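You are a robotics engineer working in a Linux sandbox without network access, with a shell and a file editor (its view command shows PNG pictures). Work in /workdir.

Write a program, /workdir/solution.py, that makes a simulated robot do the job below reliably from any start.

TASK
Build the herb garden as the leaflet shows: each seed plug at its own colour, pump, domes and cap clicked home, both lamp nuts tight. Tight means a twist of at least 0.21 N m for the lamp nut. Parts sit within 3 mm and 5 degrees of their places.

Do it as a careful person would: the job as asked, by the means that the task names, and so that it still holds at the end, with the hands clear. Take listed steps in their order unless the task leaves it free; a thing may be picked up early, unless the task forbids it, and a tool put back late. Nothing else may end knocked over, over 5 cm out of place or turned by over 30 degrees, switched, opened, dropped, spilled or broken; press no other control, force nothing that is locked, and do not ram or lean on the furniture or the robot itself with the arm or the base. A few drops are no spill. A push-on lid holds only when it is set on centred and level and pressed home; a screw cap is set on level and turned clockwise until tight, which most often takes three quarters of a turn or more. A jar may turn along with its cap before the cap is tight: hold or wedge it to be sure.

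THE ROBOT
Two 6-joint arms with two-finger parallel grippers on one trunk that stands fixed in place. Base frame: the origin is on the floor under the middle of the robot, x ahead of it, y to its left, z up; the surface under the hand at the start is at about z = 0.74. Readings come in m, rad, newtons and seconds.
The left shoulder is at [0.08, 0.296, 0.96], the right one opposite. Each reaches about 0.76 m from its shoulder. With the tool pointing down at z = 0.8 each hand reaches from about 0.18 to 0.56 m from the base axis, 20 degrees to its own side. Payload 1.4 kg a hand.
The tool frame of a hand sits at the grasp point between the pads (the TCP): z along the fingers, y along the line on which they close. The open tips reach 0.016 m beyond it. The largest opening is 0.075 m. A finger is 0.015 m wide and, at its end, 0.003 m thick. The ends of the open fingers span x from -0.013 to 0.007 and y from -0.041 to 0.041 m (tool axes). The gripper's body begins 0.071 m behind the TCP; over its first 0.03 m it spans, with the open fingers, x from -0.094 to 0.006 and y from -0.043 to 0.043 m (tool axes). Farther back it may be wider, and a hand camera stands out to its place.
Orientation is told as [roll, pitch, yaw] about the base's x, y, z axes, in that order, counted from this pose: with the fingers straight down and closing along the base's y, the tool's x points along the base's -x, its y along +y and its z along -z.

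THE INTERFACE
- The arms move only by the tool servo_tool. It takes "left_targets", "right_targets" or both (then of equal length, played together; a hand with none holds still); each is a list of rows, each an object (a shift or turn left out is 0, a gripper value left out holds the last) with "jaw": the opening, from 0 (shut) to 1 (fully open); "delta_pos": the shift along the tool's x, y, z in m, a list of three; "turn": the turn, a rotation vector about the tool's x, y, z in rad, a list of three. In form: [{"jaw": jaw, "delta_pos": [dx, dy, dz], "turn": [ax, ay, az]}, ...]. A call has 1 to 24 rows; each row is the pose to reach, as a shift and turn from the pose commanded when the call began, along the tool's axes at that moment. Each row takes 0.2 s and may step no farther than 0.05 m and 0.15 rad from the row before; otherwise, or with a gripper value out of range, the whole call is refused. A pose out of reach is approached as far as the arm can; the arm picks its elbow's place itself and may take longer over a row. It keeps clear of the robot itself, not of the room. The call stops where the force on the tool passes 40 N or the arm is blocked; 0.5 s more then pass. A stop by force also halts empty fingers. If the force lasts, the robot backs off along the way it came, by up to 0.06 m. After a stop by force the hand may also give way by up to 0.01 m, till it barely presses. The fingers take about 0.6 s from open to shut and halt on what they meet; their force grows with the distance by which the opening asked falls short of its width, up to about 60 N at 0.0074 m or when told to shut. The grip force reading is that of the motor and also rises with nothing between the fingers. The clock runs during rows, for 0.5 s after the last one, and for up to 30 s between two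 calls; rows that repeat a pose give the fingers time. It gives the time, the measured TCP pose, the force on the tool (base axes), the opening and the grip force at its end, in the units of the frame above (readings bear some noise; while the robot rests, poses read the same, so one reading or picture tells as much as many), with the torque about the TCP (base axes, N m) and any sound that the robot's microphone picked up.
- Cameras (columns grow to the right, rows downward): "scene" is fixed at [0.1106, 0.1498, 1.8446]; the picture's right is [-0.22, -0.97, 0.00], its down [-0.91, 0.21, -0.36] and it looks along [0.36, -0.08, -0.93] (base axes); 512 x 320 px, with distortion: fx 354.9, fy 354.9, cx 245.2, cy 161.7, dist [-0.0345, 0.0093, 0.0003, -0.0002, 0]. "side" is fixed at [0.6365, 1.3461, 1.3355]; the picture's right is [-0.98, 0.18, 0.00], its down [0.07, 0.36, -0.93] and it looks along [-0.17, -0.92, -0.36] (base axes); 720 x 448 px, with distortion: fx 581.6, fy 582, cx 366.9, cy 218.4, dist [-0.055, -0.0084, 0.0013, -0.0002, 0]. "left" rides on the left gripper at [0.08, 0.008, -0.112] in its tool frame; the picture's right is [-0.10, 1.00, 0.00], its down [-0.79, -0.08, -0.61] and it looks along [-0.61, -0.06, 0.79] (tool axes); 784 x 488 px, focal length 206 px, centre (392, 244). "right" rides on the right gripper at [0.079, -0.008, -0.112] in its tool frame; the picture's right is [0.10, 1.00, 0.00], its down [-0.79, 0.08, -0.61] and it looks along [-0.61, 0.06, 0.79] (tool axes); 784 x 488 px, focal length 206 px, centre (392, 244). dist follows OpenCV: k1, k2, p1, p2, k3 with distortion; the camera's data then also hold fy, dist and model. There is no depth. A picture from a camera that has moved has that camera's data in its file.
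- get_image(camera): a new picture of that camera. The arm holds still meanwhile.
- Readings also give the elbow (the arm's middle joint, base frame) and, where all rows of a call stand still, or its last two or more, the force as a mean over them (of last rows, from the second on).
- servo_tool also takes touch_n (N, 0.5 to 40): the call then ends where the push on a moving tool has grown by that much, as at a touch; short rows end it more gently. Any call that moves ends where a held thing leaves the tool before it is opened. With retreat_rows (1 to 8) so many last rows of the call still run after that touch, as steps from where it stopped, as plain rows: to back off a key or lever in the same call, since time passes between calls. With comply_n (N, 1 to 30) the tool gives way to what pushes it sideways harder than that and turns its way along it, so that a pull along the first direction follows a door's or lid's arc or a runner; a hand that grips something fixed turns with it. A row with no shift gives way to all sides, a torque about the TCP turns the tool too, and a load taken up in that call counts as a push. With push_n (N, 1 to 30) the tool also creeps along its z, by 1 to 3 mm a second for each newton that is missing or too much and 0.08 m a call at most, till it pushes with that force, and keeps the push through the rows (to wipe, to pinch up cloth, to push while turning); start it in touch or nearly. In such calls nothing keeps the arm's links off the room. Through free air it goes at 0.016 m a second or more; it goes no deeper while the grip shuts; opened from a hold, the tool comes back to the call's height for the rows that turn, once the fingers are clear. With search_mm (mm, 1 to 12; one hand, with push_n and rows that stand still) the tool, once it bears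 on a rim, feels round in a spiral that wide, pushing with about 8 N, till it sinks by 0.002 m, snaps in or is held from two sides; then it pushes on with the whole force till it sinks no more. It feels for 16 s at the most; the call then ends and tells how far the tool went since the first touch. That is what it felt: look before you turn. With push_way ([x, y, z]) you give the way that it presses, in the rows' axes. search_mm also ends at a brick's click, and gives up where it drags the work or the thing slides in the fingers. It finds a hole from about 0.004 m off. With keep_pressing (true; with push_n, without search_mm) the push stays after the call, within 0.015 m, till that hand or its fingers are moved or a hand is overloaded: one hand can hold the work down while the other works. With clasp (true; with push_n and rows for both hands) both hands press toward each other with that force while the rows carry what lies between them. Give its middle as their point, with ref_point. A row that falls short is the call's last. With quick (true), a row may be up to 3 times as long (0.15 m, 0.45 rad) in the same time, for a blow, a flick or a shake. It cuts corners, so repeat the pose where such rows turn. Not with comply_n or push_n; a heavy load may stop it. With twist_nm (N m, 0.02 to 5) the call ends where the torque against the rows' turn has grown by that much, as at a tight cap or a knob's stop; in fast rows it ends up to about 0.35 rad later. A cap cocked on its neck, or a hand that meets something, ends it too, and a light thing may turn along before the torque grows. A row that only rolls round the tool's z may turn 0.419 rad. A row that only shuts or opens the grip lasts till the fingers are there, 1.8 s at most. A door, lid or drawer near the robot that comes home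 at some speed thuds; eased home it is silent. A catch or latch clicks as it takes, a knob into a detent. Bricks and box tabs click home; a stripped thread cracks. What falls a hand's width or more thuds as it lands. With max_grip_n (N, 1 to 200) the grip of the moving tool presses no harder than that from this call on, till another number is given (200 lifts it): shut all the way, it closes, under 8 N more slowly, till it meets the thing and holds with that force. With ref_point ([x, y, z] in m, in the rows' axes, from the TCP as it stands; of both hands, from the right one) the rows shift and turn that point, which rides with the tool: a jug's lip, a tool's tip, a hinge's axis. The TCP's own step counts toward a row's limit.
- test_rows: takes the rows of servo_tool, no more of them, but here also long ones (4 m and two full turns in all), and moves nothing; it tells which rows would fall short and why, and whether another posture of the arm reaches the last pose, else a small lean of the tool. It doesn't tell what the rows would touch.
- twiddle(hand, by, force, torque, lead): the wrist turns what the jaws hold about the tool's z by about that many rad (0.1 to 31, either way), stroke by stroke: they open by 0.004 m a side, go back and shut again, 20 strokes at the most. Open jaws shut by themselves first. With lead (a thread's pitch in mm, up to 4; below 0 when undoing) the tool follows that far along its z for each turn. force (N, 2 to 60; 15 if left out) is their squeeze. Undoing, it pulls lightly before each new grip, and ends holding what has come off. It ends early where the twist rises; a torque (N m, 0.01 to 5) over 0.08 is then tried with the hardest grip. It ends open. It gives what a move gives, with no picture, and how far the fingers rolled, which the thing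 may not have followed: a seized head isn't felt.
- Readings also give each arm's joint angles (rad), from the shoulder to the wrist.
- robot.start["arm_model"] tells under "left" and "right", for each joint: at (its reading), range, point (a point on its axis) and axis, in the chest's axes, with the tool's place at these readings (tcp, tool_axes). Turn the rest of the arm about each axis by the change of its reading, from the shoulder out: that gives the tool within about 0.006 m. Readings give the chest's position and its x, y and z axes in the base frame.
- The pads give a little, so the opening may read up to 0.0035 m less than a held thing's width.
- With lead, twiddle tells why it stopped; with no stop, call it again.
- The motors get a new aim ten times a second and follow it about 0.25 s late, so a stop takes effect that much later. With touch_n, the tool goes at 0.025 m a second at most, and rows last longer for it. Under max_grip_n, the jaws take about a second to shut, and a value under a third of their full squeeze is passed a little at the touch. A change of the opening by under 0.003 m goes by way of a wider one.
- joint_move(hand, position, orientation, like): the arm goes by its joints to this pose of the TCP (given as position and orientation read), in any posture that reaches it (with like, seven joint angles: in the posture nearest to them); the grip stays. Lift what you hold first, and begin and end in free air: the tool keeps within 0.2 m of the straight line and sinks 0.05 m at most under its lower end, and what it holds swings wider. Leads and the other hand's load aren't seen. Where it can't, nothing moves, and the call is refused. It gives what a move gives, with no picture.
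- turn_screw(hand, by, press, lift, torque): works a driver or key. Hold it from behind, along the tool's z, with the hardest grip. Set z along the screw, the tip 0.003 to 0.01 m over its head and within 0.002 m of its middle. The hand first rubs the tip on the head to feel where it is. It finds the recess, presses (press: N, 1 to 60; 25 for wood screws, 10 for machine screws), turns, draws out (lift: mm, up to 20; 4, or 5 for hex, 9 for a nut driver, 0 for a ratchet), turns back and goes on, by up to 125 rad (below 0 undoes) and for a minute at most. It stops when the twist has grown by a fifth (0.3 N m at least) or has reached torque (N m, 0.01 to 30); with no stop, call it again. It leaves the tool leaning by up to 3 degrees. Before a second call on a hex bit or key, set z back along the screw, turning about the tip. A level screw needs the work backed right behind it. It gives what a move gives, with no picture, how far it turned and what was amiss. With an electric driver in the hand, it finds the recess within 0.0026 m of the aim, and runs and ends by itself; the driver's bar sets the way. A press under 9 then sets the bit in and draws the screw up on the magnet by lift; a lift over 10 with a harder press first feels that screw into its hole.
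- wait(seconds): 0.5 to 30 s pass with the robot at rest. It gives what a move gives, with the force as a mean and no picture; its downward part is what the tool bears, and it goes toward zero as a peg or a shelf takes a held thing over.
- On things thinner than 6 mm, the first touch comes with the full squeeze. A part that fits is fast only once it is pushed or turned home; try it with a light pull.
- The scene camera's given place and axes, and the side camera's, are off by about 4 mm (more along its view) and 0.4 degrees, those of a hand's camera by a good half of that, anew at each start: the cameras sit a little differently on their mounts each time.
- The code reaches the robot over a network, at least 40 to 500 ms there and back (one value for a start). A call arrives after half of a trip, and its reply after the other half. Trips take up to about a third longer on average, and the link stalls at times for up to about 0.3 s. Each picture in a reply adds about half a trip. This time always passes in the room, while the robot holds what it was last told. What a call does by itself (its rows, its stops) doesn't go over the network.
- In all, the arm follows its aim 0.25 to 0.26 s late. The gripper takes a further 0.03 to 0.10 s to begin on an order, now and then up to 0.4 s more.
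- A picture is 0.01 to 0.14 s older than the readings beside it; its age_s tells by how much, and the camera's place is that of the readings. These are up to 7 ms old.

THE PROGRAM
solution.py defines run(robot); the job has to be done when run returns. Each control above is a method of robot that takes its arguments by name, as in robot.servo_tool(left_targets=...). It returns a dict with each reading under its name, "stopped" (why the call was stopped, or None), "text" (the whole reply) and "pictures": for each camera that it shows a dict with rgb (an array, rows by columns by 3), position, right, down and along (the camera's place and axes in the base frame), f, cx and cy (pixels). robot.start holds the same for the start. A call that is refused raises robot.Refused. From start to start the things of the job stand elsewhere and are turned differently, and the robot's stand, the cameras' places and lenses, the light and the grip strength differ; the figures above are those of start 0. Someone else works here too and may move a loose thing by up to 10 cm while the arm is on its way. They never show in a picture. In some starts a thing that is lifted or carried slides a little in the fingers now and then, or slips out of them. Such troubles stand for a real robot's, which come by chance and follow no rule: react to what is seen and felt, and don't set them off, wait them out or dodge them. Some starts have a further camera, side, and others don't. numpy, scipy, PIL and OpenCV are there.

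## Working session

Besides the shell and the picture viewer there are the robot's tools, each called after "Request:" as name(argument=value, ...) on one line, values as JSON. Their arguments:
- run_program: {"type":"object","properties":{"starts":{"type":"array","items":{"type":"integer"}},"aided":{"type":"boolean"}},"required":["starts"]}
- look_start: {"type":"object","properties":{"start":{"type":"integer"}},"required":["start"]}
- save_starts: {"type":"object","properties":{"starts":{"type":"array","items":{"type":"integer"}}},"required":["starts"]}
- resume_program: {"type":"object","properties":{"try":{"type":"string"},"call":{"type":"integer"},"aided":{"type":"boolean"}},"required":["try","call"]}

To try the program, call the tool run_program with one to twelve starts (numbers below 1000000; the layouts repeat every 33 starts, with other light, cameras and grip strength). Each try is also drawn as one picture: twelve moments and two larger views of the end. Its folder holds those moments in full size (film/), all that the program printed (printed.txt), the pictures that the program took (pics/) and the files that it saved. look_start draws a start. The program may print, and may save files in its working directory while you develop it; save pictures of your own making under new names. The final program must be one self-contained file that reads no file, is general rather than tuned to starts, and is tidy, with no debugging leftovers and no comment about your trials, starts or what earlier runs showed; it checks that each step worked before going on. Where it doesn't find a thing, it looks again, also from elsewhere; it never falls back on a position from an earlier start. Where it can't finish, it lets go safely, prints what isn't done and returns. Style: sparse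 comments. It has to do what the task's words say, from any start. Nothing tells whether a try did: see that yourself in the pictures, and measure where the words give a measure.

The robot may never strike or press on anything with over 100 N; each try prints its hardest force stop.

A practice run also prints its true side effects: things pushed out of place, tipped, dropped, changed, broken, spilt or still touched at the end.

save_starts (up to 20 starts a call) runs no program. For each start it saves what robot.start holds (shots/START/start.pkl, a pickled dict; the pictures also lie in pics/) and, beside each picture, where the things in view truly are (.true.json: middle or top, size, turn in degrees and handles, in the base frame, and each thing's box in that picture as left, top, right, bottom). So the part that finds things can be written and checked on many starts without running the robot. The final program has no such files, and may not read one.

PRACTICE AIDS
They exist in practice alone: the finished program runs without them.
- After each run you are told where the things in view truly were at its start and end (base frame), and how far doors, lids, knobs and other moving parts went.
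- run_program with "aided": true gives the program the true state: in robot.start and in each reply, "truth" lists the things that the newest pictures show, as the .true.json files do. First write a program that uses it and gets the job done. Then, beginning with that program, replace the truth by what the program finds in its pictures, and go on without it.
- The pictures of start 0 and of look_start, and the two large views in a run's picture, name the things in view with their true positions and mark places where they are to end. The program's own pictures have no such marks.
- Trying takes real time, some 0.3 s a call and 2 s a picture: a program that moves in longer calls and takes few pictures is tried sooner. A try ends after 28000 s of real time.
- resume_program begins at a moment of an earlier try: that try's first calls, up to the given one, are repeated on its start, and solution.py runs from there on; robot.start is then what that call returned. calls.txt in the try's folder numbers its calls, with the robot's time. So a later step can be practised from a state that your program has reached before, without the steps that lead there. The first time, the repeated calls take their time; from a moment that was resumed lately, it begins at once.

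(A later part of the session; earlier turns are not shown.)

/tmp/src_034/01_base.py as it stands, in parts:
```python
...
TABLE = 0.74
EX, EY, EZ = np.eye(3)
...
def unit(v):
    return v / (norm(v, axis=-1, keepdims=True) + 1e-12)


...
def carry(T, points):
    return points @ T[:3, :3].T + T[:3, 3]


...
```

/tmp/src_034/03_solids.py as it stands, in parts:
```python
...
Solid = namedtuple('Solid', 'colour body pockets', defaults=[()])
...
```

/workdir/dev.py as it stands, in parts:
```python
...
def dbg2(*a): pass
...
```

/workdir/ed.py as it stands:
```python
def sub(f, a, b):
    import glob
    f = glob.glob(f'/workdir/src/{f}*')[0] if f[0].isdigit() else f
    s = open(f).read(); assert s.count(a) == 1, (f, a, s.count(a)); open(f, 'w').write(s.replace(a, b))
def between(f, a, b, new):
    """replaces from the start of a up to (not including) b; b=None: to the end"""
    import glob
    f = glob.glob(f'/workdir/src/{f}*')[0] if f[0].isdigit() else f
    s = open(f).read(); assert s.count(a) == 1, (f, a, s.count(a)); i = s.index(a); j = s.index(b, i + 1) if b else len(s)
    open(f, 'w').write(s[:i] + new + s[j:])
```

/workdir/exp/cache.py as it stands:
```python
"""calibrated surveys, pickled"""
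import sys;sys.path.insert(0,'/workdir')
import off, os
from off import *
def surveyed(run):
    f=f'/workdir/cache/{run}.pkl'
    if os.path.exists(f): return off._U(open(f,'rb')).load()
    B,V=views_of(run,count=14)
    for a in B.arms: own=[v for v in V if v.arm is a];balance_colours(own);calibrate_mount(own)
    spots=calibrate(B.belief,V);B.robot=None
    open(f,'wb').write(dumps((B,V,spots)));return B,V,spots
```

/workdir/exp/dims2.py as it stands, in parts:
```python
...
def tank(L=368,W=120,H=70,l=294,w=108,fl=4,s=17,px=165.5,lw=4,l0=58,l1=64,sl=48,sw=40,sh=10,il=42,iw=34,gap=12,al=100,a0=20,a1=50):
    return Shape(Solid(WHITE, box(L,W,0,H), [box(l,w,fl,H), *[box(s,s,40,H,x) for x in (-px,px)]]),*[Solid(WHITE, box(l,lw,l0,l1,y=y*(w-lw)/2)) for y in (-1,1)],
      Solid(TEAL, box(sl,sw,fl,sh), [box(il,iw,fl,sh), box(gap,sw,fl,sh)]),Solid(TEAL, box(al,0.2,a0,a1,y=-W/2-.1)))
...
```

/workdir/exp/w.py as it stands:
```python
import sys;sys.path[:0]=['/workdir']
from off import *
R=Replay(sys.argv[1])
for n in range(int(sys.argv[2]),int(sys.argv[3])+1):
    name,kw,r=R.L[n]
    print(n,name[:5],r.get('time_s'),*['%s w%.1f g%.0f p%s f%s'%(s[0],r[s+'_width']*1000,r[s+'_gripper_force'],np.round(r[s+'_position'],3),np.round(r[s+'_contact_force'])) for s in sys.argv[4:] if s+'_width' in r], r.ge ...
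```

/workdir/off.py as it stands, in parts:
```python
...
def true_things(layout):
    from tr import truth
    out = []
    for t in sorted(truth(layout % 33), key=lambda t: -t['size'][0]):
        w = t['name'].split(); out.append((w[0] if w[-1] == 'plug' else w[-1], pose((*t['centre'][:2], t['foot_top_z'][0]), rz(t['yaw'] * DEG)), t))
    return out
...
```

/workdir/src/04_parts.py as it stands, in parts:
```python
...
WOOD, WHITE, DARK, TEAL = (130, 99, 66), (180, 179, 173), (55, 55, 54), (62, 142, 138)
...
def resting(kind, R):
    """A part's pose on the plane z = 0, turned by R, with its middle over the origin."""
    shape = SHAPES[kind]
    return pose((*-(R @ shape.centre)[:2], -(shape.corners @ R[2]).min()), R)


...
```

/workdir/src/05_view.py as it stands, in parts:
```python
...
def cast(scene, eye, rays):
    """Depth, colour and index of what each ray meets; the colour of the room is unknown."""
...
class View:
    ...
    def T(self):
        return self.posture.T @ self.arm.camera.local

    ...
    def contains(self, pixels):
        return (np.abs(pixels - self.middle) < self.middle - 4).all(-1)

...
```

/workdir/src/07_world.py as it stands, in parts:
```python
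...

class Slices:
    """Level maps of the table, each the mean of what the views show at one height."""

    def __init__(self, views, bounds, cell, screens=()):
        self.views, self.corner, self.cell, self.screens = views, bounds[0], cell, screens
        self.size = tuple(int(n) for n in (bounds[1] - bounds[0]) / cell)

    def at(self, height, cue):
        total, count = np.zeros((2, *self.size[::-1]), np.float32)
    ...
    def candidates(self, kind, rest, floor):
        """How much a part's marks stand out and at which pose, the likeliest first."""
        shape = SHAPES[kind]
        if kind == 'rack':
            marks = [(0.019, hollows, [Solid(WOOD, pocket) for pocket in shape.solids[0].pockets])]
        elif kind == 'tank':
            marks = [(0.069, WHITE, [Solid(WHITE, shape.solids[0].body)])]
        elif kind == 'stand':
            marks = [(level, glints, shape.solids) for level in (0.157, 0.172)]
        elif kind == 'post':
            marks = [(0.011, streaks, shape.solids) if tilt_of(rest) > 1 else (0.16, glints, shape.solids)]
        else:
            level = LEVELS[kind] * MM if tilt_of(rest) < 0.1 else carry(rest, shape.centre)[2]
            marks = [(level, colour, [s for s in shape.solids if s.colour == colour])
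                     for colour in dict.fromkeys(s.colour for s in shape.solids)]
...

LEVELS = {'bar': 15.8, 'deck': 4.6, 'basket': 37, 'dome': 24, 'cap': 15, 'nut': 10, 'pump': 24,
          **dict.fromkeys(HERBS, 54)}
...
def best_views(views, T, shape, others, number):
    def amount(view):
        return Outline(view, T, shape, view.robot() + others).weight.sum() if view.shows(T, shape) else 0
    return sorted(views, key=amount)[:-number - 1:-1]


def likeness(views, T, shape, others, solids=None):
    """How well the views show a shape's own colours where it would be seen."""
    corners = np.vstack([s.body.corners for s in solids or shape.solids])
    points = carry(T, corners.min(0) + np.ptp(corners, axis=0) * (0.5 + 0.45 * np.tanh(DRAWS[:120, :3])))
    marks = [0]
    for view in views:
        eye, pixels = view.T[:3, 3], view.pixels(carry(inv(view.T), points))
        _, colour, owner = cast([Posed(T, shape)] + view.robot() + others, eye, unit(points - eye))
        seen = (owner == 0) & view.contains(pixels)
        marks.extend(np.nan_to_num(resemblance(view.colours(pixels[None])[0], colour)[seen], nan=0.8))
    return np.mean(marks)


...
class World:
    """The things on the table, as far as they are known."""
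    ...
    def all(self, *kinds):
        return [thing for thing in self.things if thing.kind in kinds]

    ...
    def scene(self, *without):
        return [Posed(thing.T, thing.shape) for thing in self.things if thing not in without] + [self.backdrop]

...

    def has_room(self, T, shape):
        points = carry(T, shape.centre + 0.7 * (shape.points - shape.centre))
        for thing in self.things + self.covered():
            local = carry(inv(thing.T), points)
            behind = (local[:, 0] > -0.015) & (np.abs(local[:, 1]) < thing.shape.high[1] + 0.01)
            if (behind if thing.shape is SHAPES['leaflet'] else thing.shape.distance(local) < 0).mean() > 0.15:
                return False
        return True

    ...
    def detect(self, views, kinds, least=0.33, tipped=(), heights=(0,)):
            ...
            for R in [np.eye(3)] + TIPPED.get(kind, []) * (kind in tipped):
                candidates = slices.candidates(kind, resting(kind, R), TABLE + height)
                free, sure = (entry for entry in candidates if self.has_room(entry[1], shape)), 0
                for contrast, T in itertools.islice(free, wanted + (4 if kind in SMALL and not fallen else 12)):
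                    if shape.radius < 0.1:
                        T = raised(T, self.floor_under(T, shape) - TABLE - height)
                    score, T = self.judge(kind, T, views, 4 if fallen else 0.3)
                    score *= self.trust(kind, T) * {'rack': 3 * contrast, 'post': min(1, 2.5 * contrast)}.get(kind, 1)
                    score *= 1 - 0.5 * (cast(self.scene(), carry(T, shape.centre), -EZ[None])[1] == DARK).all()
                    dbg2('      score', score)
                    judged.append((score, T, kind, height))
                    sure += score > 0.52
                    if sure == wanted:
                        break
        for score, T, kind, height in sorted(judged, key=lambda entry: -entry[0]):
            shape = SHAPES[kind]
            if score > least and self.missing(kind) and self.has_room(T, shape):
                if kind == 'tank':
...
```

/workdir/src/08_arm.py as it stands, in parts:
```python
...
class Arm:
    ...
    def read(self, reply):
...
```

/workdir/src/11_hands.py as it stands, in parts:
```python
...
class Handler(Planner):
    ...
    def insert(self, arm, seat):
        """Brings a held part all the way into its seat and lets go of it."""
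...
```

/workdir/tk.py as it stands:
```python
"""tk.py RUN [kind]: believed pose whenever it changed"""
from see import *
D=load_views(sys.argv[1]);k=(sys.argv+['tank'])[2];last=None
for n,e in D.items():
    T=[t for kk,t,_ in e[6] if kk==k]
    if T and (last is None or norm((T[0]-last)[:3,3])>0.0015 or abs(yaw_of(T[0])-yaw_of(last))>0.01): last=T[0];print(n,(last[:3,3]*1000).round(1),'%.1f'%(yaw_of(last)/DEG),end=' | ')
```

```bash
cd /workdir && grep -E "^\[(11[5-7]|13[2-9]|140) " runs/049_start393/dbg.txt | cut -c1-220; grep -v "look\|>>\|in seat" runs/049_start393/dbg.txt | awk '/^\[262/{p=1} p' | cut -c1-170 | head -44; timeout 60 python exp/w.py 049_start393 112 140 right 2>&1 | tail -30 | cut -c1-120; cat see.py | head -30; cat exp/rep.py exp/rv.py
```

```text
[115 200s]   line up  [-0.607  0.56 ] turn -0.13 tilt [-0.366 -0.869] height 5.4
[116 200s]     sought pump 0.55 0.73 [ 1.869 -0.375 -6.047 -0.136 -1.262 -0.2  ]
[116 200s]     look r bar 0.99/118/0 cap 0.97/64/0 deck 0.96/25/0 bask 0.87/94/5 TANK 0.72/119/5 PUMP 0.76/61/0
[116 200s]   line up seen [-3.664 -2.551] turn 0.25 tilt [ 0.938 -1.108] height -0.4
[117 202s]   line up  [-4.051 -2.067] turn 0.23 tilt [ 0.88  -1.214] height 0.8
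[132 223s]     look r bar 0.99/117/0 cap 0.97/64/0 deck 0.96/26/0 bask 0.87/94/6 TANK 0.74/120/3 PUMP 0.73/59/0
[132 223s]   line up seen [-1.582 -1.07 ] turn 0.24 tilt [ 0.822 -0.734] height 1.5
[133 225s]   line up  [-1.924 -0.483] turn 0.31 tilt [ 0.836 -0.774] height 1.9
[134 226s] MISHAP in hand a part cannot be lined up with its place
[137 229s]     look r tank 0.77/173/5 bar 0.83/218/2 cap 0.92/52/1 deck 0.97/69/0 PUMP 0.20/48/15
[137 229s] MISHAP pump the pump is not where it should be
[138 230s]     >> stopped in row 1 (right hand): the held thing left the tool; the commanded pose is now the measured one
[139 231s]     resynced left None
[140 232s]     resynced right None
[262 466s] in its seat? 0.09377808692851881
[262 466s] found pump [0.47  0.23  0.742] 0.35 4
[262 466s] TOUR missing []
[270 495s] reconsidered pump was 0.24 [('0.29', [-0.0, 1.0, 0.1]), ('0.28', [0.0, 1.0, 0.1]), ('0.28', [0.0, 1.0, 0.1]), ('0.28', [0.0, 1.0, 0.1]), ('0.28', [-0.1, 1.0, 0
[270 495s] pick pump left lean 57 cost 3.9 [0.466 0.21  0.76 ]
[272 501s]     sought pump 0.55 0.76 [-6.9    0.412 -4.691  0.026 -0.022  0.024]
[272 501s]   approach [ 8.001 -6.258  3.81 ]
[273 503s]   approach [ 1.686 -3.917  1.135]
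[274 505s]   approach [ 3.168 -0.959  2.797]
[275 506s]   approach [ 2.385 -1.21   1.669]
[276 508s]   approach [ 0.899 -0.348  1.3  ]
[277 509s] gripped pump [-39.7] spare 26
[278 510s] MISHAP pump the fingers did not close on the pump
[302 542s]     sought nut 0.55 0.91 [  0.086   3.883   0.144   0.072  -0.018 -11.585]
[302 542s]     sought basket 0.55 0.89 [-4.049  0.818 -0.771  0.601  0.077 -3.838]
[302 542s]     sought pump 0.55 0.73 [ 9.026 -0.914 10.655 -0.007  1.217  0.119]
[302 542s] gone pump
[302 542s] in its seat? 0.10184203757027678
[302 542s] found pump [0.421 0.014 0.764] 0.26 89
[302 542s] TOUR missing []
[309 572s] reconsidered pump was 0.49 [('0.60', [-0.5, -0.9, -0.1]), ('0.60', [-0.5, -0.9, -0.1]), ('0.60', [-0.5, -0.9, -0.1]), ('0.54', [-0.5, -0.9, 0.1]), ('0.54', [0.
[309 572s] MISHAP pump the pump cannot be gripped where it is
[333 608s] gone pump
[333 608s] in its seat? 0.08548526389400196
[333 608s] found pump [0.465 0.246 0.756] 0.26 85
[333 608s] TOUR missing []
[340 634s] reconsidered pump was 0.14 [('0.32', [0.0, -0.1, 1.0]), ('0.32', [1.0, 0.0, 0.0]), ('0.29', [1.0, -0.0, -0.0]), ('0.25', [-0.1, -0.0, 1.0]), ('0.27', [0.1, -0.
[340 634s] pick pump left lean 10 cost 5.0 [0.47  0.241 0.743]
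[342 638s]   approach [ 1.874 -0.801  0.023]
[343 640s]   approach [ 1.713 -0.368 -0.486]
[344 642s]   approach [0.175 0.014 0.177]
[345 643s] gripped pump [-39.7] spare 26
[346 644s] MISHAP pump the fingers did not close on the pump
[370 676s] gone pump
[370 676s] in its seat? 0.08912096340552582
[370 676s] found pump [0.447 0.273 0.742] 0.32 7
[370 676s] TOUR missing []
[377 704s] reconsidered pump was 0.19 [('0.33', [-0.1, -0.0, 1.0]), ('0.33', [-0.2, 0.0, 1.0]), ('0.32', [-0.1, 0.0, 1.0]), ('0.32', [-0.1, 0.0, 1.0]), ('0.34', [0.0, -1.
[377 704s] pick pump left lean 10 cost 0.5 [0.447 0.278 0.744]
[379 711s] MISHAP pump the pump is not where it was seen
[403 742s]     sought pump 0.55 0.70 [-4.601  0.202 -3.774  2.291  5.181  0.24 ]
[403 742s] gone pump
[403 742s] in its seat? 0.0834848747339374
[403 742s] found pump [0.448 0.262 0.742] 0.28 9
112 servo 195.3 r w31.3 g50 p[0.442 0.01  0.791] f[-1. -2. -1.]  
113 servo 197.0 r w31.3 g49 p[0.442 0.01  0.791] f[2. 2. 0.]  
114 servo 198.6 r w31.3 g50 p[0.442 0.01  0.791] f[ 0. -0.  0.]  
115 servo 200.4 r w31.3 g49 p[0.442 0.01  0.791] f[-2. -1. -0.]  
116 get_i None  
117 servo 202.3 r w31.3 g50 p[0.442 0.011 0.793] f[-1. -1. -4.]  
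118 servo 203.8 r w31.3 g49 p[0.443 0.011 0.793] f[ 3.  2. -2.]  
119 servo 205.2 r w31.3 g49 p[0.442 0.012 0.794] f[ 2.  2. -3.]  
120 servo 206.7 r w31.3 g49 p[0.442 0.012 0.794] f[ 4.  2. -4.]  
121 servo 208.1 r w31.3 g49 p[0.442 0.012 0.794] f[ 2.  2. -3.]  
122 servo 209.5 r w31.3 g49 p[0.443 0.012 0.794] f[ 2.  2. -3.]  
123 servo 211.0 r w31.3 g48 p[0.443 0.012 0.794] f[ 3.  2. -2.]  
124 servo 212.4 r w31.3 g49 p[0.443 0.012 0.794] f[ 6.  4. -2.]  
125 servo 213.8 r w31.3 g49 p[0.443 0.012 0.794] f[ 5.  4. -2.]  
126 servo 215.5 r w31.3 g49 p[0.437 0.01  0.793] f[-1. -1. -1.]  
127 servo 216.9 r w31.3 g49 p[0.437 0.01  0.794] f[ 3.  2. -2.]  
128 servo 218.6 r w31.3 g49 p[0.441 0.01  0.793] f[-4. -2. -2.]  
129 servo 220.0 r w31.3 g49 p[0.441 0.01  0.794] f[ 2.  2. -3.]  
130 servo 221.5 r w31.3 g49 p[0.441 0.01  0.794] f[ 4.  3. -3.]  
131 servo 222.9 r w31.3 g49 p[0.441 0.01  0.794] f[ 6.  4. -3.]  
132 get_i None  
133 servo 224.7 r w31.3 g49 p[0.441 0.01  0.794] f[ 4.  3. -3.]  
134 servo 226.2 r w31.3 g49 p[0.441 0.01  0.794] f[ 5.  3. -2.]  
135 servo 227.0 r w31.3 g49 p[0.441 0.009 0.794] f[-5. -4. -2.]  
136 servo 229.1 r w21.6 g0 p[0.439 0.007 0.856] f[-0.  0. -3.]  
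137 get_i None  
138 servo 230.1 r w0.0 g39 p[0.439 0.007 0.856] f[-1.  0.  0.] stopped in row 1 (right hand): the held thing left the to
139 joint 231.0 r w0.0 g38 p[0.439 0.007 0.856] f[1. 0. 0.]  
140 joint 231.8 r w0.0 g39 p[0.438 0.007 0.856] f[ 0. -0.  0.]  
"""see.py RUN CALL[:kind[:radius_px]] ... [-n no overlay]: the pictures of these calls with the believed edges"""
from off import *
def load_views(run):
    f = open(f'/workdir/runs/{run}/views.pkl', 'rb'); D = {}
    while True:
        try: e = pickle.load(f); D[e[0]] = e
        except EOFError: return D
class V_(View):
    T = None
    def __init__(s, R, e):
        n, side, s.T, P, s.width, bal, s.things = e; N = namedtuple('N', 'T balance'); s.posture = s.arm = N(P, bal); s.hands = [(s.posture, hand(s.width))]
        s.rgb = np.ascontiguousarray(cv2.imread(R.files[n])[..., ::-1]); p = R.L[n][2]['pictures'][side]; s.focal = p['f']; s.middle = np.array([p['cx'], p['cy']]) - 0.5
        s.lens = np.array([[s.focal, 0, s.middle[0]], [0, s.focal, s.middle[1]], [0, 0, 1]])
if __name__ == '__main__':
    run = glob.glob(f'/workdir/runs/{sys.argv[1]}')[0].split('/')[-1]; R = Replay(run); D = load_views(run); ims = []
    for a in sys.argv[2:]:
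        if a == '-n': continue
        a = a.split(':'); v = V_(R, D[min(D, key=lambda n: abs(n - int(a[0])))])
        items = [Posed(T, SHAPES[k]) for k, T, _ in v.things if v.shows(T, SHAPES[k])] * ('-n' not in sys.argv)
        if len(a) == 1: ims.append(overlay(v, items, 1)); continue
        k, T, _ = max((t for t in v.things if t[0] == a[1]), key=lambda t: t[2] - norm(t[1][:3, 3] - v.posture.T[:3, 3])); r = int(a[2]) if len(a) > 2 else 60
        c = v.pixels(carry(inv(v.T) @ T, np.array(eval(a[3])) * MM if len(a) > 3 else SHAPES[k].centre)); ims.append(overlay(v, items, 200 / r, (*(c - r), *(c + r))))
    mont(ims, '/workdir/v/a.png', min(len(ims), 2 if ims[0].shape[1] > 500 else 3 if len(ims) != 4 else 4))
"""rep.py RUN CALL...: replays the run's own program and saves (G, views[, thing]) before the review/reconsider at these calls -> cache/r_RUN_CALL.pkl"""
import sys,os,re,glob,pickle,cv2
run=sys.argv[1];calls=sorted(map(int,sys.argv[2:]));D=f'/workdir/runs/{run}'
os.chdir(D);g={'__name__':'sol'};exec(compile(open(D+'/solution.py').read(),'sol','exec'),g)
for k in [k for k in g if k.startswith('dbg')]: g[k]=lambda *a:None
src=open('/workdir/off.py').read();exec(src[src.index('def readlog'):src.index('def views_of')])
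saved=[(int(m[1]),m[2]) for m in re.finditer(r'\[(\d+) \d+s\] SAVED (.*)',open(D+'/dbg.txt').read()) if m[2]!='cleared' and int(m[1])<calls[0]]
class Rp(Replay):
    t=property(lambda s:next(s.L[k][2]['time_s'] for k in range(s.n,-1,-1) if 'time_s' in s.L[k][2]))
R=Rp(run);g['_REC']=R
R.n,name=saved[-1];G=g['load_state'](run,name,R)
if 'Dropper' in g:
    drops={int(m[1]):m[2] for m in re.finditer(r'\[(\d+) \d+s\] DROPPED \w+ (\w+)',open(D+'/dbg.txt').read())};play=g['Gardener'].play
    def p(s,ways,width=None,**o):
        if R.n+1 not in drops: return play(s,ways,width,**o)
        arm=getattr(s,drops[R.n+1]);k=len(R.L[R.n+1][1][arm.side+'_targets']);play(s,{a:w[:k] for a,w in ways.items()})
        play(s,{arm:[arm.aim]*2},arm.width+0.012)
        if arm.held.kind=='bar': play(s,{arm:[arm.aim]*3})
        play(s,{arm:[arm.aim]*8},0);return False
    g['Dropper'].play=p
def hook(f):
    def h(s,*a):
        if R.n in calls:
            c=G.__class__;G.__class__=g['Gardener'];G.robot=None;open(f'/workdir/cache/r_{run}_{R.n}.pkl','wb').write(g['dumps']((G,*a)));G.robot=R;G.__class__=c;print('saved',run,R.n)
        if R.n>=calls[-1]: sys.exit()
        return f(s,*a)
    return h
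W=g['World'];W.review=hook(W.review);W.reconsider=hook(W.reconsider)
G.build()
"""rv.py RUN_CALL[:x,y,z] ...: reruns a saved review; with a point, crops of it from the best views -> v/a.png"""
import sys;sys.path[:0]=['/workdir','/workdir/exp']
import off
from off import *
def load(name):
    r=off._U(open(f'/workdir/cache/r_{name}.pkl','rb')).load();w=r[0].world
    if not hasattr(w,'fallen'): w.fallen=set(w.lost)-{'nut'}
    for t in w.things: t.shape=SHAPES[t.kind]
    return r
if __name__=='__main__':
  ims=[]
  for a in [a for a in sys.argv[1:] if a[0]!='-']:
    a=a.split(':');G,views=load(a[0]);print('==',a[0],len(views))
    if isinstance(G.world.lost,set): G.world.lost={k:np.array(eval(a[1]))[:2]+0.05 for k in G.world.lost}
    if '-v' in sys.argv: off.dbg2=print
    t=time.process_time()
    if '-n' not in sys.argv: G.world.review(views);print('cpu %.1f'%(time.process_time()-t))
    if len(a)>1:
        p=np.array(eval(a[1]));r=float(a[2]) if len(a)>2 else 0.06
        def px(v): return v.pixels(carry(inv(v.T),p))
        for v in sorted([v for v in views if v.contains(px(v)) and not v.hidden[int(px(v)[1]),int(px(v)[0])]],key=lambda v:norm(v.T[:3,3]-p))[:4]:
            c=px(v);s=r*206/carry(inv(v.T),p)[2];ims.append(overlay(v,[],160/s,(*(c-s),*(c+s))))
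  if ims: mont(ims,'/workdir/v/a.png',4)
```

```bash
cd /workdir
(timeout 200 python exp/rep.py 049_start393 164 302 309 &) ; for a in "384 186 194" "384 272 280" "388 250 258"; do set -- $a; echo == $1; ./lg.sh 049_start$1 $2 $3 | cut -c1-170; done; cat lg.sh; sleep 45; ls cache | grep 049
```

```text
== 384
[186] approach [2.39 -1.53 0.85]
[187] approach [3.86 0.84 4.38]
[188] approach [-0.35 -1.47 -2.48 ]
[189] approach [-0.66 -0.49 2.41]
[190] approach [0.65 -0.73 1.92]
[192] gripped basket [6.19] spare 26
[193] MISHAP basil basket the fingers did not close on the basket
== 384
[273] look l DECK 0.85/169/8 BASKET 0.96/58/1
[273] in seat [-0.45 0.85 0.33] [-0.04 -0.14]
[273] SAVED dill basket
[273] in seat [-570.57 136.32 -31.08] [0.01 -0.20]
[273] pick basket left lean 30 cost 1.4 [0.57 0.45 0.74 ]
[275] look l BASKET 0.96/104/3
[275] approach [1.72 0.62 -0.98 ]
[276] approach [0.88 1.19 1.79 ]
[278] gripped basket [-33.0] spare 26
[279] MISHAP chive basket the fingers did not close on the basket
== 388
[251] look l DECK 0.90/189/1 BASKET 0.93/57/0
[251] in seat [-0.06 0.21 0.13] [0.15 0.25]
[251] SAVED basil basket
[251] in seat [-241.99 92.00 -30.85] [0.07 -0.27]
[251] pick basket left lean 10 cost 0.1 [0.56 0.30 0.74 ]
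[253] look l BASKET 0.92/98/2
[253] approach [2.91 -2.89 0.13]
[254] approach [2.13 -0.25 0.74]
[255] approach [1.35 0.34 0.13]
[256] gripped basket [6.49] spare 26
[257] MISHAP thyme basket the fingers did not close on the basket
#!/bin/bash
# lg.sh RUN FROM_CALL TO_CALL [l]: dbg lines (looks only shown in brief unless l)
awk -v a=$2 -v b=$3 '{n=substr($1,2)+0} /^\[/ && n>=a && n<=b' runs/$1/dbg.txt | { [ "$4" = l ] && cat || sed -E '/look/{s/ [a-z]{3,4} [0-9.]+\/[0-9]+\/[0-9]+//g}'; } | sed -E 's/ [0-9]+s\]/]/; s/ +/ /g; s/\[ /[/g; s/(\.[0-9][0-9])[0-9]+/\1/g' | cut -c1-170
r_049_start393_164.pkl
```

```bash
cd /workdir && ./lg.sh 049_start387 535 543 | grep -v "in seat"; echo; ./lg.sh 049_start424 615 629| grep -v "in seat" | cut -c1-130; echo; grep -E "found (tank|deck|bar)|TOUR|MISHAP" runs/049_start390/dbg.txt | cut -c1-120; ls cache | grep 049
```

```text
[535] gripped post [-0.80] spare 26
[537] look r POST 0.94/156/0
[537] in hand [1.44 -0.05 -0.79 0.05 -0.41 -0.11]
[537] set down post [0.36 0.31 0.74]
[539] watch -15
[539] tight route -0.04 99
[539] MISHAP in hand there is no free way for the arm
[542] look r POST 0.97/156/0
[542] set down post [0.36 0.31 0.74]
[543] watch -15
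[543] tight route -0.01 99

[615] sunk 1.0
[616] sunk 0.2
[618] look r POST 0.93/95/1 BAR 0.97/177/0
[618] line up seen [0.54 3.86] turn 0.00 tilt [1.91 -1.25] height 5.9
[618] line up seen [-0.27 3.83] turn 0.00 tilt [1.91 -1.25] height 2.9
[619] line up [1.76 1.07] turn 0.00 tilt [1.88 -1.01] height 5.9
[619] line up [1.03 1.04] turn 0.00 tilt [1.88 -1.01] height 3.1
[620] line up [1.77 -1.84] turn 0.00 tilt [1.88 -0.84] height 6.3
[620] line up [1.68 -1.87] turn 0.00 tilt [1.88 -0.84] height 2.9
[621] line up [0.60 1.64] turn 0.00 tilt [1.85 -0.74] height 6.3
[621] line up [0.13 1.61] turn 0.00 tilt [1.85 -0.74] height 3.1
[622] look r POST 0.92/95/0 BAR 0.97/179/0
[622] line up seen [0.89 1.49] turn 0.00 tilt [1.87 -0.81] height 6.5
[622] line up seen [0.15 1.46] turn 0.00 tilt [1.87 -0.81] height 3.1
[623] sunk 3.8
[624] look l POST 0.99/6/0 BAR 0.82/186/4
[624] line up seen [0.99 -1.47] turn 0.00 tilt [2.96 2.74] height 3.9
[624] line up seen [2.03 -1.38] turn 0.00 tilt [2.96 2.74] height 8.9
[625] line up [0.49 1.84 ] turn 0.00 tilt [2.83 2.91] height 4.2
[625] line up [2.25 1.92] turn 0.00 tilt [2.83 2.91] height 8.5
[628] MISHAP lamp bar a pose is out of reach

[23 27s] found deck [0.542 0.236 0.734] 0.69 1
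[23 27s] found bar [ 0.334 -0.104  0.741] 0.76 3
[44 84s] MISHAP tank within reach the tank is not to be found
[68 124s] TOUR missing ['tank']
[89 158s] TOUR missing ['tank']
[110 193s] found tank [ 0.636 -0.085  0.741] 0.66 1
[110 193s] TOUR missing []
r_049_start393_164.pkl
```

```bash
cd /workdir && cat exp/det.py | cut -c1-220; ./lg.sh 049_start424 590 614 | grep -v "in seat\|line up \[" | cut -c1-100 | head -40;  ./lg.sh 049_start424 660 694 | grep -v "in seat\|line up \[" | cut -c1-100 | head -40; ls cache | grep 049
```

```text
import sys;sys.path.insert(0,'/workdir')
import off
from off import *
from cache import surveyed
log=[];off.dbg=lambda *a:log.append(a)
off.dbg2=lambda *a:a[0]=='pin' and not a[1] and log.append(('found','NOPIN',0,'0!'))
if '-v' in sys.argv: off.dbg2=print;sys.argv.remove('-v')
for run in sys.argv[1:]:
    B,V,spots=surveyed(run);t1=time.process_time();W=World(B.belief,V);log.clear();W.survey(V,spots)
    B.world=W;open(f'/workdir/cache/w{run}.pkl','wb').write(dumps(B))
    P=[];Q=[];N=[]
    for k,T,t in true_things(int(run.split('start')[1])):
        c=W.all(k)
        if c: f=min(c,key=lambda f:norm(f.middle-t['centre']));P.append(f.middle);Q.append(t['centre']);N.append((k,wrap(yaw_of(f.T)/DEG-t['yaw'],SYMMETRY[k]) if k in SYMMETRY else 0))
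    P=np.array(P);Q=np.array(Q);A=cv2.estimateAffinePartial2D(P[:,:2]*1000,Q[:,:2]*1000)[0];E=np.c_[P[:,:2]*1000@A[:,:2].T+A[:,2],P[:,2]*1000]-Q*1000
    print(run[9:],'L%d t%.0f'%(int(run[9:])%33,time.process_time()-t1),'miss',*[k for k in KINDS if W.missing(k)],'| weak',' '.join(l[1][:5]+l[3][1:] for l in log if l[0]=='found' and (l[3]<'0.48' or l[1]=='rack')),*['%.
      '| dz %.1f'%np.median(E[:,2]),*['%s%s%s'%(k,e.round().astype(int).tolist() if norm(e)<30 else q[:2],'y%d'%y if abs(y)>2 else '') for (k,y),e,q in zip(N,E,Q) if norm(e)>3 or abs(y)>3],flush=True)
[590] look r POST 0.95/98/0 BAR 0.97/189/1
[592] look l POST 0.85/58/3 BAR 0.84/193/0
[593] look r POST 0.88/148/1 BAR 0.99/173/0
[595] look l POST 0.83/6/2 BAR 0.84/201/0
[596] look r POST 0.87/96/2 BAR 0.98/180/0
[598] look r POST 0.92/92/1 BAR 0.97/179/0
[598] line up seen [0.66 1.90] turn 0.00 tilt [2.42 -2.78] height 5.4
[598] line up seen [0.95 1.87 ] turn 0.00 tilt [2.42 -2.78] height 4.5
[602] look r POST 0.88/94/0 BAR 0.98/180/0
[602] line up seen [1.82 -0.86] turn 0.00 tilt [2.40 -2.06 ] height 4.3
[602] line up seen [0.70 -0.89] turn 0.00 tilt [2.40 -2.06 ] height 3.8
[604] look r POST 0.91/95/0 BAR 0.97/179/0
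[604] line up seen [0.92 1.33] turn 0.00 tilt [2.34 -1.90] height 4.5
[604] line up seen [-0.04 1.30] turn 0.00 tilt [2.34 -1.90] height 3.7
[605] sunk -0.2
[606] sunk 0.1
[608] look r POST 0.90/94/1 BAR 0.97/180/0
[608] line up seen [1.12 2.24] turn 0.00 tilt [2.17 -2.44] height 7.8
[608] line up seen [-0.94 2.21] turn 0.00 tilt [2.17 -2.44] height 5.2
[614] look r POST 0.88/96/2 BAR 0.97/178/0
[614] line up seen [0.43 2.28] turn 0.00 tilt [1.92 -1.46] height 8.8
[614] line up seen [0.22 2.25] turn 0.00 tilt [1.92 -1.46] height 5.2
[661] look l POST 0.93/48/1 BAR 0.90/206/0
[662] look r POST 0.94/84/1 BAR 0.97/171/0
[664] look l POST 0.83/60/5 BAR 0.84/200/0
[665] look r POST 0.89/76/1 BAR 0.95/168/0
[667] look l POST 0.88/4/0 BAR 0.86/203/0
[668] look r POST 0.00/0/0 BAR 0.93/171/0
[670] look r POST 0.96/5/0 BAR 0.93/169/0
[670] line up seen [0.37 0.42] turn 0.00 tilt [3.19 -2.69] height 4.1
[670] line up seen [1.88 0.40] turn 0.00 tilt [3.19 -2.69] height 4.2
[673] look r POST 0.88/6/0 BAR 0.95/169/2
[673] line up seen [0.30 1.66] turn 0.00 tilt [2.56 -1.13] height 5.2
[673] line up seen [0.37 1.64] turn 0.00 tilt [2.56 -1.13] height 4.9
[674] sunk -1.5
[675] sunk -1.7
[677] look r POST 0.00/0/0 BAR 0.95/168/0
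[677] line up seen [0.51 2.18] turn 0.00 tilt [2.11 -0.24] height 4.7
[677] line up seen [-0.50 2.16] turn 0.00 tilt [2.11 -0.24] height 1.1
[680] look r POST 0.95/4/0 BAR 0.94/170/1
[680] line up seen [0.66 0.30] turn 0.00 tilt [2.55 -1.50] height 5.0
[680] line up seen [0.27 0.28] turn 0.00 tilt [2.55 -1.50] height 2.0
[681] sunk 2.5
[682] sunk 3.2
[683] look l POST 0.00/0/0 BAR 0.83/203/0
[683] line up seen [0.07 1.62] turn 0.00 tilt [2.12 -0.24] height 9.3
[683] line up seen [1.61 1.70] turn 0.00 tilt [2.12 -0.24] height 12.2
[686] look l POST 0.86/5/1 BAR 0.83/203/0
[686] line up seen [-0.34 -0.62 ] turn 0.00 tilt [2.11 0.69] height 9.2
[686] line up seen [1.05 -0.54] turn 0.00 tilt [2.11 0.69] height 11.9
[687] sunk 4.6
[689] look l POST 0.78/13/0 BAR 0.85/176/1
[690] look r POST 0.78/15/0 BAR 0.96/162/0
[690] studs [24.76 23.87]
[693] look l BAR 0.94/202/4
[694] look r BAR 0.96/164/1
[694] bar [0.71 0.80 -0.05 0.26 -0.00 -0. ]
[694] SAVED lamp bar
[694] pick nut left lean 20 cost 2.5 [0.37 0.59 0.74 ]
r_049_start393_164.pkl
```

```bash
cd /workdir && python - <<'EOF'
import cv2, glob, numpy as np
f = sorted(glob.glob('runs/049_start390/pics/*.png'), key=lambda f: int(f.split('/')[-1].split('_')[0]))
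f = [x for x in f if 'left' in x or 'right' in x]
print([x.split('/')[-1] for x in f[:20]])
cv2.imwrite('v/a.png', np.hstack([cv2.imread(f[k])[:330] for k in (12, 9)]))
EOF
```

```text
['000_left.png', '000_right.png', '001_left.png', '002_right.png', '004_left.png', '005_right.png', '008_left.png', '009_right.png', '011_left.png', '012_right.png', '015_left.png', '016_right.png', '018_left.png', '019_right.png', '022_left.png', '023_right.png', '025_left.png', '026_right.png', '029_left.png', '030_right.png']
```

View /workdir/v/a.png

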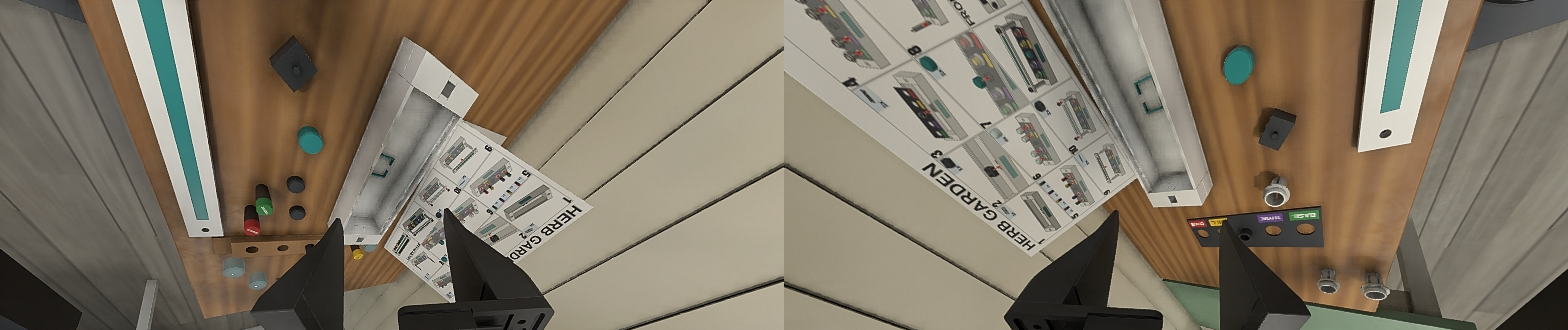

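```bash
cd /workdir && pgrep -fa rep.py; ls cache | grep 049; timeout 200 python exp/det.py -v 049_start390 2>&1 | grep -E "tank|^390" | head -16 | cut -c1-200;  timeout 200 python exp/det.py -v 047_start357 2>&1 | grep -E "tank|^357" | head -16| cut -c1-200
```

```text
21247 timeout 200 python exp/rep.py 049_start393 164 302 309
r_049_start393_164.pkl
tank [ 0.575 -0.085] 0.33799833
    tank [ 0.5648 -0.0824  0.7398] support 0.33 alike 0.50 amount 1166
tank [ 0.57  -0.105] 0.29400146
    tank [ 0.5645 -0.0827  0.7402] support 0.28 alike 0.54 amount 1302
tank [ 0.595 -0.09 ] 0.2916215
    tank [ 0.595  -0.0876  0.7395] support 0.35 alike 0.75 amount 1165
tank [ 0.575 -0.055] 0.28787118
    tank [ 0.5723 -0.0823  0.7403] support 0.27 alike 0.65 amount 1290
tank [ 0.555 -0.08 ] 0.2850158
    tank [ 0.5585 -0.0812  0.7399] support 0.27 alike 0.49 amount 1302
tank [ 0.59 -0.07] 0.27850282
    tank [ 0.5997 -0.0804  0.738 ] support 0.33 alike 0.78 amount 1265
tank [ 0.58  -0.035] 0.26962802
    tank [ 0.5656 -0.0828  0.7394] support 0.32 alike 0.48 amount 1167
tank [ 0.575 -0.125] 0.26677153
    tank [ 0.5809 -0.085   0.7394] support 0.30 alike 0.66 amount 1168
tank [ 0.575 -0.085] 0.3376561
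    tank [ 0.5806 -0.0832  0.7389] support 0.27 alike 0.65 amount 1173
tank [ 0.57  -0.105] 0.29909948
    tank [ 0.5632 -0.0825  0.7405] support 0.27 alike 0.56 amount 1291
tank [ 0.58  -0.055] 0.29212597
    tank [ 0.5809 -0.0816  0.7398] support 0.27 alike 0.65 amount 1164
tank [ 0.555 -0.08 ] 0.2856957
    tank [ 0.5624 -0.081   0.7393] support 0.25 alike 0.54 amount 1319
tank [ 0.595 -0.075] 0.2834795
    tank [ 0.5982 -0.0819  0.7397] support 0.34 alike 0.73 amount 1147
tank [ 0.575 -0.125] 0.274872
    tank [ 0.5807 -0.0837  0.7397] support 0.27 alike 0.68 amount 1176
tank [ 0.575 -0.035] 0.274355
    tank [ 0.5728 -0.0816  0.74  ] support 0.25 alike 0.66 amount 1296
tank [ 0.56 -0.06] 0.26734176
    tank [ 0.5593 -0.0803  0.7398] support 0.25 alike 0.49 amount 1315
```

```bash
cd /workdir && cat > t_.py <<'EOF'
import sys;sys.path.insert(0,'/workdir')
import off
from off import *
from cache import surveyed
import inspect
src=open('/workdir/src/07_world.py').read()
src=src[src.index('class Slices'):src.index('LEVELS = ')].replace("marks = [(0.069, WHITE, [Solid(WHITE, shape.solids[0].body)])]","marks = [(l, WHITE, [Solid(WHITE, shape.solids[0].body)]) for l in LV]")
exec(src, off.__dict__)
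for run in sys.argv[1:]:
    B,V,spots=surveyed(run);W=World(B.belief,V)
    t=[t for k,T,t in true_things(int(run.split('start')[1])) if k=='tank'][0]['centre']
    out=[]
    for off.LV in [(0.069,),(0.003,),(0.003,0.069),(0.003,0.003,0.069)]:
        c=list(itertools.islice(off.Slices(V,W.bounds+[[-0.05],[0.03]],0.005).candidates('tank',resting('tank',np.eye(3)),TABLE),13))
        ok=[k for k,(s,T) in enumerate(c) if abs(T[0,3]-t[0])<0.022 and abs(T[1,3]-t[1])<0.04]
        out.append('%s:%+d,%+d'%(ok[0],*(c[ok[0]][1][:2,3]-t[:2])*1000) if ok else 'NONE')
    print(run[9:],'%.2f'%t[0],*out,flush=True)
EOF
(cat exp/layouts.txt; echo 049_start390 047_start357) | xargs -P2 -n6 timeout 280 python t_.py 2>&1 | sort -k2 | paste - - | column -t; ls cache | grep 049
```

```text
049_start390.pkl
r_049_start393_164.pkl
r_049_start393_302.pkl
r_049_start393_309.pkl
w049_start390.pklbash: column: command not found
```

```bash
cd /workdir && (cat exp/layouts.txt; echo 049_start390 047_start357) | xargs -P2 -n6 timeout 280 python t_.py 2>&1 | sort -k2 | paste - - 
```

```text
  File "/workdir/t_.py", line 4, in <module>	  File "/workdir/t_.py", line 4, in <module>
  File "/workdir/t_.py", line 4, in <module>	  File "/workdir/t_.py", line 4, in <module>
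  File "/workdir/t_.py", line 4, in <module>	  File "/workdir/t_.py", line 4, in <module>
Traceback (most recent call last):	Traceback (most recent call last):
Traceback (most recent call last):	Traceback (most recent call last):
Traceback (most recent call last):	Traceback (most recent call last):
ImportError: cannot import name 'surveyed' from 'cache' (unknown location)	ImportError: cannot import name 'surveyed' from 'cache' (unknown location)
ImportError: cannot import name 'surveyed' from 'cache' (unknown location)	ImportError: cannot import name 'surveyed' from 'cache' (unknown location)
ImportError: cannot import name 'surveyed' from 'cache' (unknown location)	ImportError: cannot import name 'surveyed' from 'cache' (unknown location)
```

```bash
cd /workdir && cp t_.py exp/tk.py && (cat exp/layouts.txt; echo 049_start390 047_start357) | xargs -P2 -n6 timeout 280 python exp/tk.py 2>&1 | sort -k2 | paste - - | head -20
```

```text
111 0.49 0:+0,+2 0:+4,+2 0:+0,+2 0:+0,+2	35 0.51 0:+3,+0 0:+8,+4 0:+3,+4 0:+3,+4
128 0.51 0:-2,-9 0:-2,-4 0:-2,-4 0:-2,-4	117 0.51 0:-5,+9 0:+0,+4 0:-5,+4 0:+0,+4
129 0.51 0:-5,-5 0:+0,+0 0:+0,+0 0:+0,+0	131 0.52 0:+1,+7 0:+6,+2 0:+1,+2 0:+1,+2
125 0.53 0:-11,-11 0:-6,-1 0:-11,-1 0:-11,-1	122 0.53 0:-11,-11 0:-6,-6 0:-11,-6 0:-11,-6
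110 0.53 0:-12,-8 4:-11,-3 0:-12,-8 0:-12,-8	8 0.53 0:-13,-2 0:-8,-2 0:-13,-2 0:-13,-2
71 0.53 0:-13,-8 0:-13,+1 0:-13,+1 0:-13,+1	108 0.53 0:-6,+2 0:-1,+2 0:-6,+2 0:-6,+2
112 0.54 0:-12,-2 0:+1,+1 0:-12,+2 0:-12,+2	21 0.54 0:-12,-7 0:-7,-7 0:-12,-7 0:-8,-6
178 0.54 0:-8,-3 0:+1,+1 0:-8,+1 0:-8,+1	119 0.54 2:-10,+11 0:+10,+0 0:+0,+0 0:+9,+0
72 0.55 0:+6,+2 0:+11,+2 0:+6,+2 0:+6,+2	127 0.55 0:-1,+10 0:+7,+6 0:+2,+6 0:+2,+6
10 0.55 0:-11,+0 0:-2,+0 0:-11,+0 0:-7,+0	4 0.55 0:-15,+1 10:-15,+1 0:-15,+1 0:-15,+1
115 0.56 0:+0,-6 0:+14,-2 0:+9,-7 0:+5,-6	114 0.56 0:+9,+0 0:+14,+4 0:+9,+4 0:+9,+4
0 0.56 0:-14,-8 0:-4,+1 0:-9,-3 0:-9,-3	118 0.56 0:-9,-6 0:-4,-1 0:-9,-1 0:-9,-1
130 0.56 6:-20,+7 0:-19,+3 0:-20,-2 0:-20,-2	3 0.58 0:-10,-1 0:+0,-6 0:-5,-6 0:-5,-6
121 0.58 NONE 0:-5,+9 0:-15,+9 0:-15,+9	106 0.59 0:-17,+5 0:+2,+0 0:-6,+0 0:-6,+0
123 0.59 0:-18,-9 0:-7,-9 0:-13,-9 0:-12,-9	1 0.59 1:-4,+7 0:-3,+3 0:-8,+3 0:-8,+3
124 0.59 4:-14,+2 0:-14,-2 1:-19,-22 1:-14,+17	113 0.59 4:-19,-7 0:-18,+6 0:-19,+2 0:-19,+7
116 0.64 1:-17,+9 0:+1,+9 0:-3,+9 0:-3,+9	390 0.64 NONE 0:-14,-5 0:-19,-5 0:-19,-5
126 0.64 NONE 0:-15,-4 0:-19,-5 0:-19,-5	357 0.64 NONE 0:-15,-4 0:-19,-5 0:-19,-5
```

```bash
cd /workdir && cat > t_.py <<'EOF'
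from ed import *
sub('07', "marks = [(0.069, WHITE, [Solid(WHITE, shape.solids[0].body)])]", "marks = [(level, WHITE, [Solid(WHITE, shape.solids[0].body)]) for level in (0.003, 0.069)]")
sub('07', '''def likeness(views, T, shape, others, solids=None):
    """How well the views show a shape's own colours where it would be seen."""
''', '''def likeness(views, T, shape, others, solids=None, absent=False):
    """How well the views show a shape's own colours where it would be seen, or those that it would hide."""
''')
sub('07', """        seen = (owner == 0) & view.contains(pixels)
""", """        seen = (owner == 0) & view.contains(pixels)
        if absent:
            colour = cast(others, eye, unit(points - eye))[1]
""")
sub('07', """                    score *= 1 - 0.5 * (cast(self.scene(), carry(T, shape.centre), -EZ[None])[1] == DARK).all()
""", """                    if kind in ('pump', 'nut'):
                        score *= self.distinctness(views, T, shape)
""")
sub('07', """    def has_room(self, T, shape):
""", '''    def distinctness(self, views, T, shape):
        """Less than 1 where the views would look much the same without a part."""
        others = self.scene()
        views = best_views(views, T, shape, others, 5)
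        evidence = likeness(views, T, shape, others) - likeness(views, T, shape, others, absent=True)
        dbg2('      evidence', evidence)
        return np.clip(0.4 + 2 * evidence, 0.4, 1)

    def has_room(self, T, shape):
''')
EOF
python t_.py; ls cache | grep '^r_' | tr '\n' ' '; grep -l "DROPPED pump" runs/04[14]*/dbg.txt | while read f; do echo $f $(awk '/DROPPED pump/{p=1} p&&/found pump/{print; exit}' $f); done | cut -c6-100; timeout 200 python exp/rv.py -v 049_start393_164:0.412,0.001,0.768 2>&1 | awk '/support/{a=$0} /evidence/{e=$2} /score/{if($2>0.13)printf "%s e%.2f s%.2f\n", a,e,$2} /found|cpu/{print}' | cut -c1-150 | tail -24
```

```text
r_034_start264_220.pkl r_034_start264_71.pkl r_034_start264_786.pkl r_034_start271_409.pkl r_034_start278_551.pkl r_034_start281_672.pkl r_035_start307_544.pkl r_041_start264_145.pkl r_041_start267_188.pkl r_041_start273_195.pkl r_041_start279_147.pkl r_044_start264_149.pkl r_044_start264_182.pkl r_044_start264_244.pkl r_044_start264_251.pkl r_044_start267_185.pkl r_044_start267_193.pkl r_044_start291_255.pkl r_044_start291_286.pkl r_045_start351_94.pkl r_045_start357_166.pkl r_045_start358_418.pkl r_046_start264_406.pkl r_046_start265_586.pkl r_046_start265_656.pkl r_046_start265_760.pkl r_046_start266_233.pkl r_046_start266_240.pkl r_046_start266_789.pkl r_046_start266_841.pkl r_046_start267_1046.pkl r_046_start267_194.pkl r_046_start267_202.pkl r_046_start267_588.pkl r_046_start267_630.pkl r_046_start267_638.pkl r_046_start269_1239.pkl r_046_start269_542.pkl r_046_start269_670.pkl r_046_start269_725.pkl r_046_start269_816.pkl r_046_start269_822.pkl r_046_start269_859.pkl r_046_start270_391.pkl r_046_start270_742.pkl r_046_start270_825.pkl r_046_start270_832.pkl r_046_start272_411.pkl r_049_start393_164.pkl r_049_start393_302.pkl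 r_049_start393_309.pkl r_fuzz.pkl 041_start264/dbg.txt [145 253s] found pump [0.411 0.368 0.759] 0.24 90
041_start267/dbg.txt [87 159s] found pump [0.31 0.124 0.756] 0.62 0
041_start273/dbg.txt [75 133s] found pump [0.342 0.087 0.755] 0.44 90
041_start279/dbg.txt [147 255s] found pump [0.549 0.457 0.742] 0.32 0
044_start264/dbg.txt [149 260s] found pump [0.424 0.371 0.757] 0.26 90
044_start267/dbg.txt [87 161s] found pump [0.311 0.124 0.755] 0.63 0
044_start273/dbg.txt [73 130s] found pump [0.334 0.099 0.755] 0.43 90
044_start279/dbg.txt [145 252s] found pump [0.504 0.184 0.767] 0.55 90
044_start282/dbg.txt
044_start285/dbg.txt
044_start288/dbg.txt [164 265s] found pump [0.471 0.026 0.765] 0.41 90
044_start291/dbg.txt [255 454s] found pump [0.52 0.242 0.74 ] 0.38 0
    pump [0.4509 0.227  0.7426] support 0.57 alike 0.78 amount 84 e-0.05 s0.17
    pump [0.438  0.2473 0.7417] support 0.50 alike 0.82 amount 82 e-0.02 s0.15
    pump [0.4515 0.213  0.7538] support 0.49 alike 0.82 amount 72 e0.00 s0.15
    pump [0.4207 0.0009 0.7493] support 0.31 alike 0.74 amount 280 e0.63 s0.22
    pump [0.4188 0.0107 0.7457] support 0.25 alike 0.68 amount 230 e0.53 s0.17
    pump [ 0.4175 -0.0199  0.7468] support 0.28 alike 0.63 amount 208 e0.43 s0.18
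    pump [0.4355 0.23   0.7419] support 0.51 alike 0.70 amount 73 e-0.11 s0.13
    pump [0.4197 0.011  0.7649] support 0.43 alike 0.69 amount 206 e0.58 s0.29
    pump [ 0.4223 -0.0081  0.7628] support 0.33 alike 0.64 amount 246 e0.51 s0.21
    pump [ 0.436  -0.0039  0.7626] support 0.30 alike 0.72 amount 282 e0.62 s0.22
    pump [0.4191 0.002  0.7648] support 0.22 alike 0.64 amount 290 e0.50 s0.14
    pump [ 0.415  -0.007   0.7619] support 0.37 alike 0.66 amount 220 e0.56 s0.23
    pump [ 0.4165 -0.0057  0.7609] support 0.23 alike 0.64 amount 252 e0.46 s0.14
    pump [0.4599 0.2527 0.7621] support 0.42 alike 0.83 amount 75 e0.02 s0.14
    pump [0.4005 0.0441 0.7431] support 0.28 alike 0.57 amount 117 e0.45 s0.15
found pump [0.4197 0.011  0.7649] 0.29 89
cpu 20.3
```

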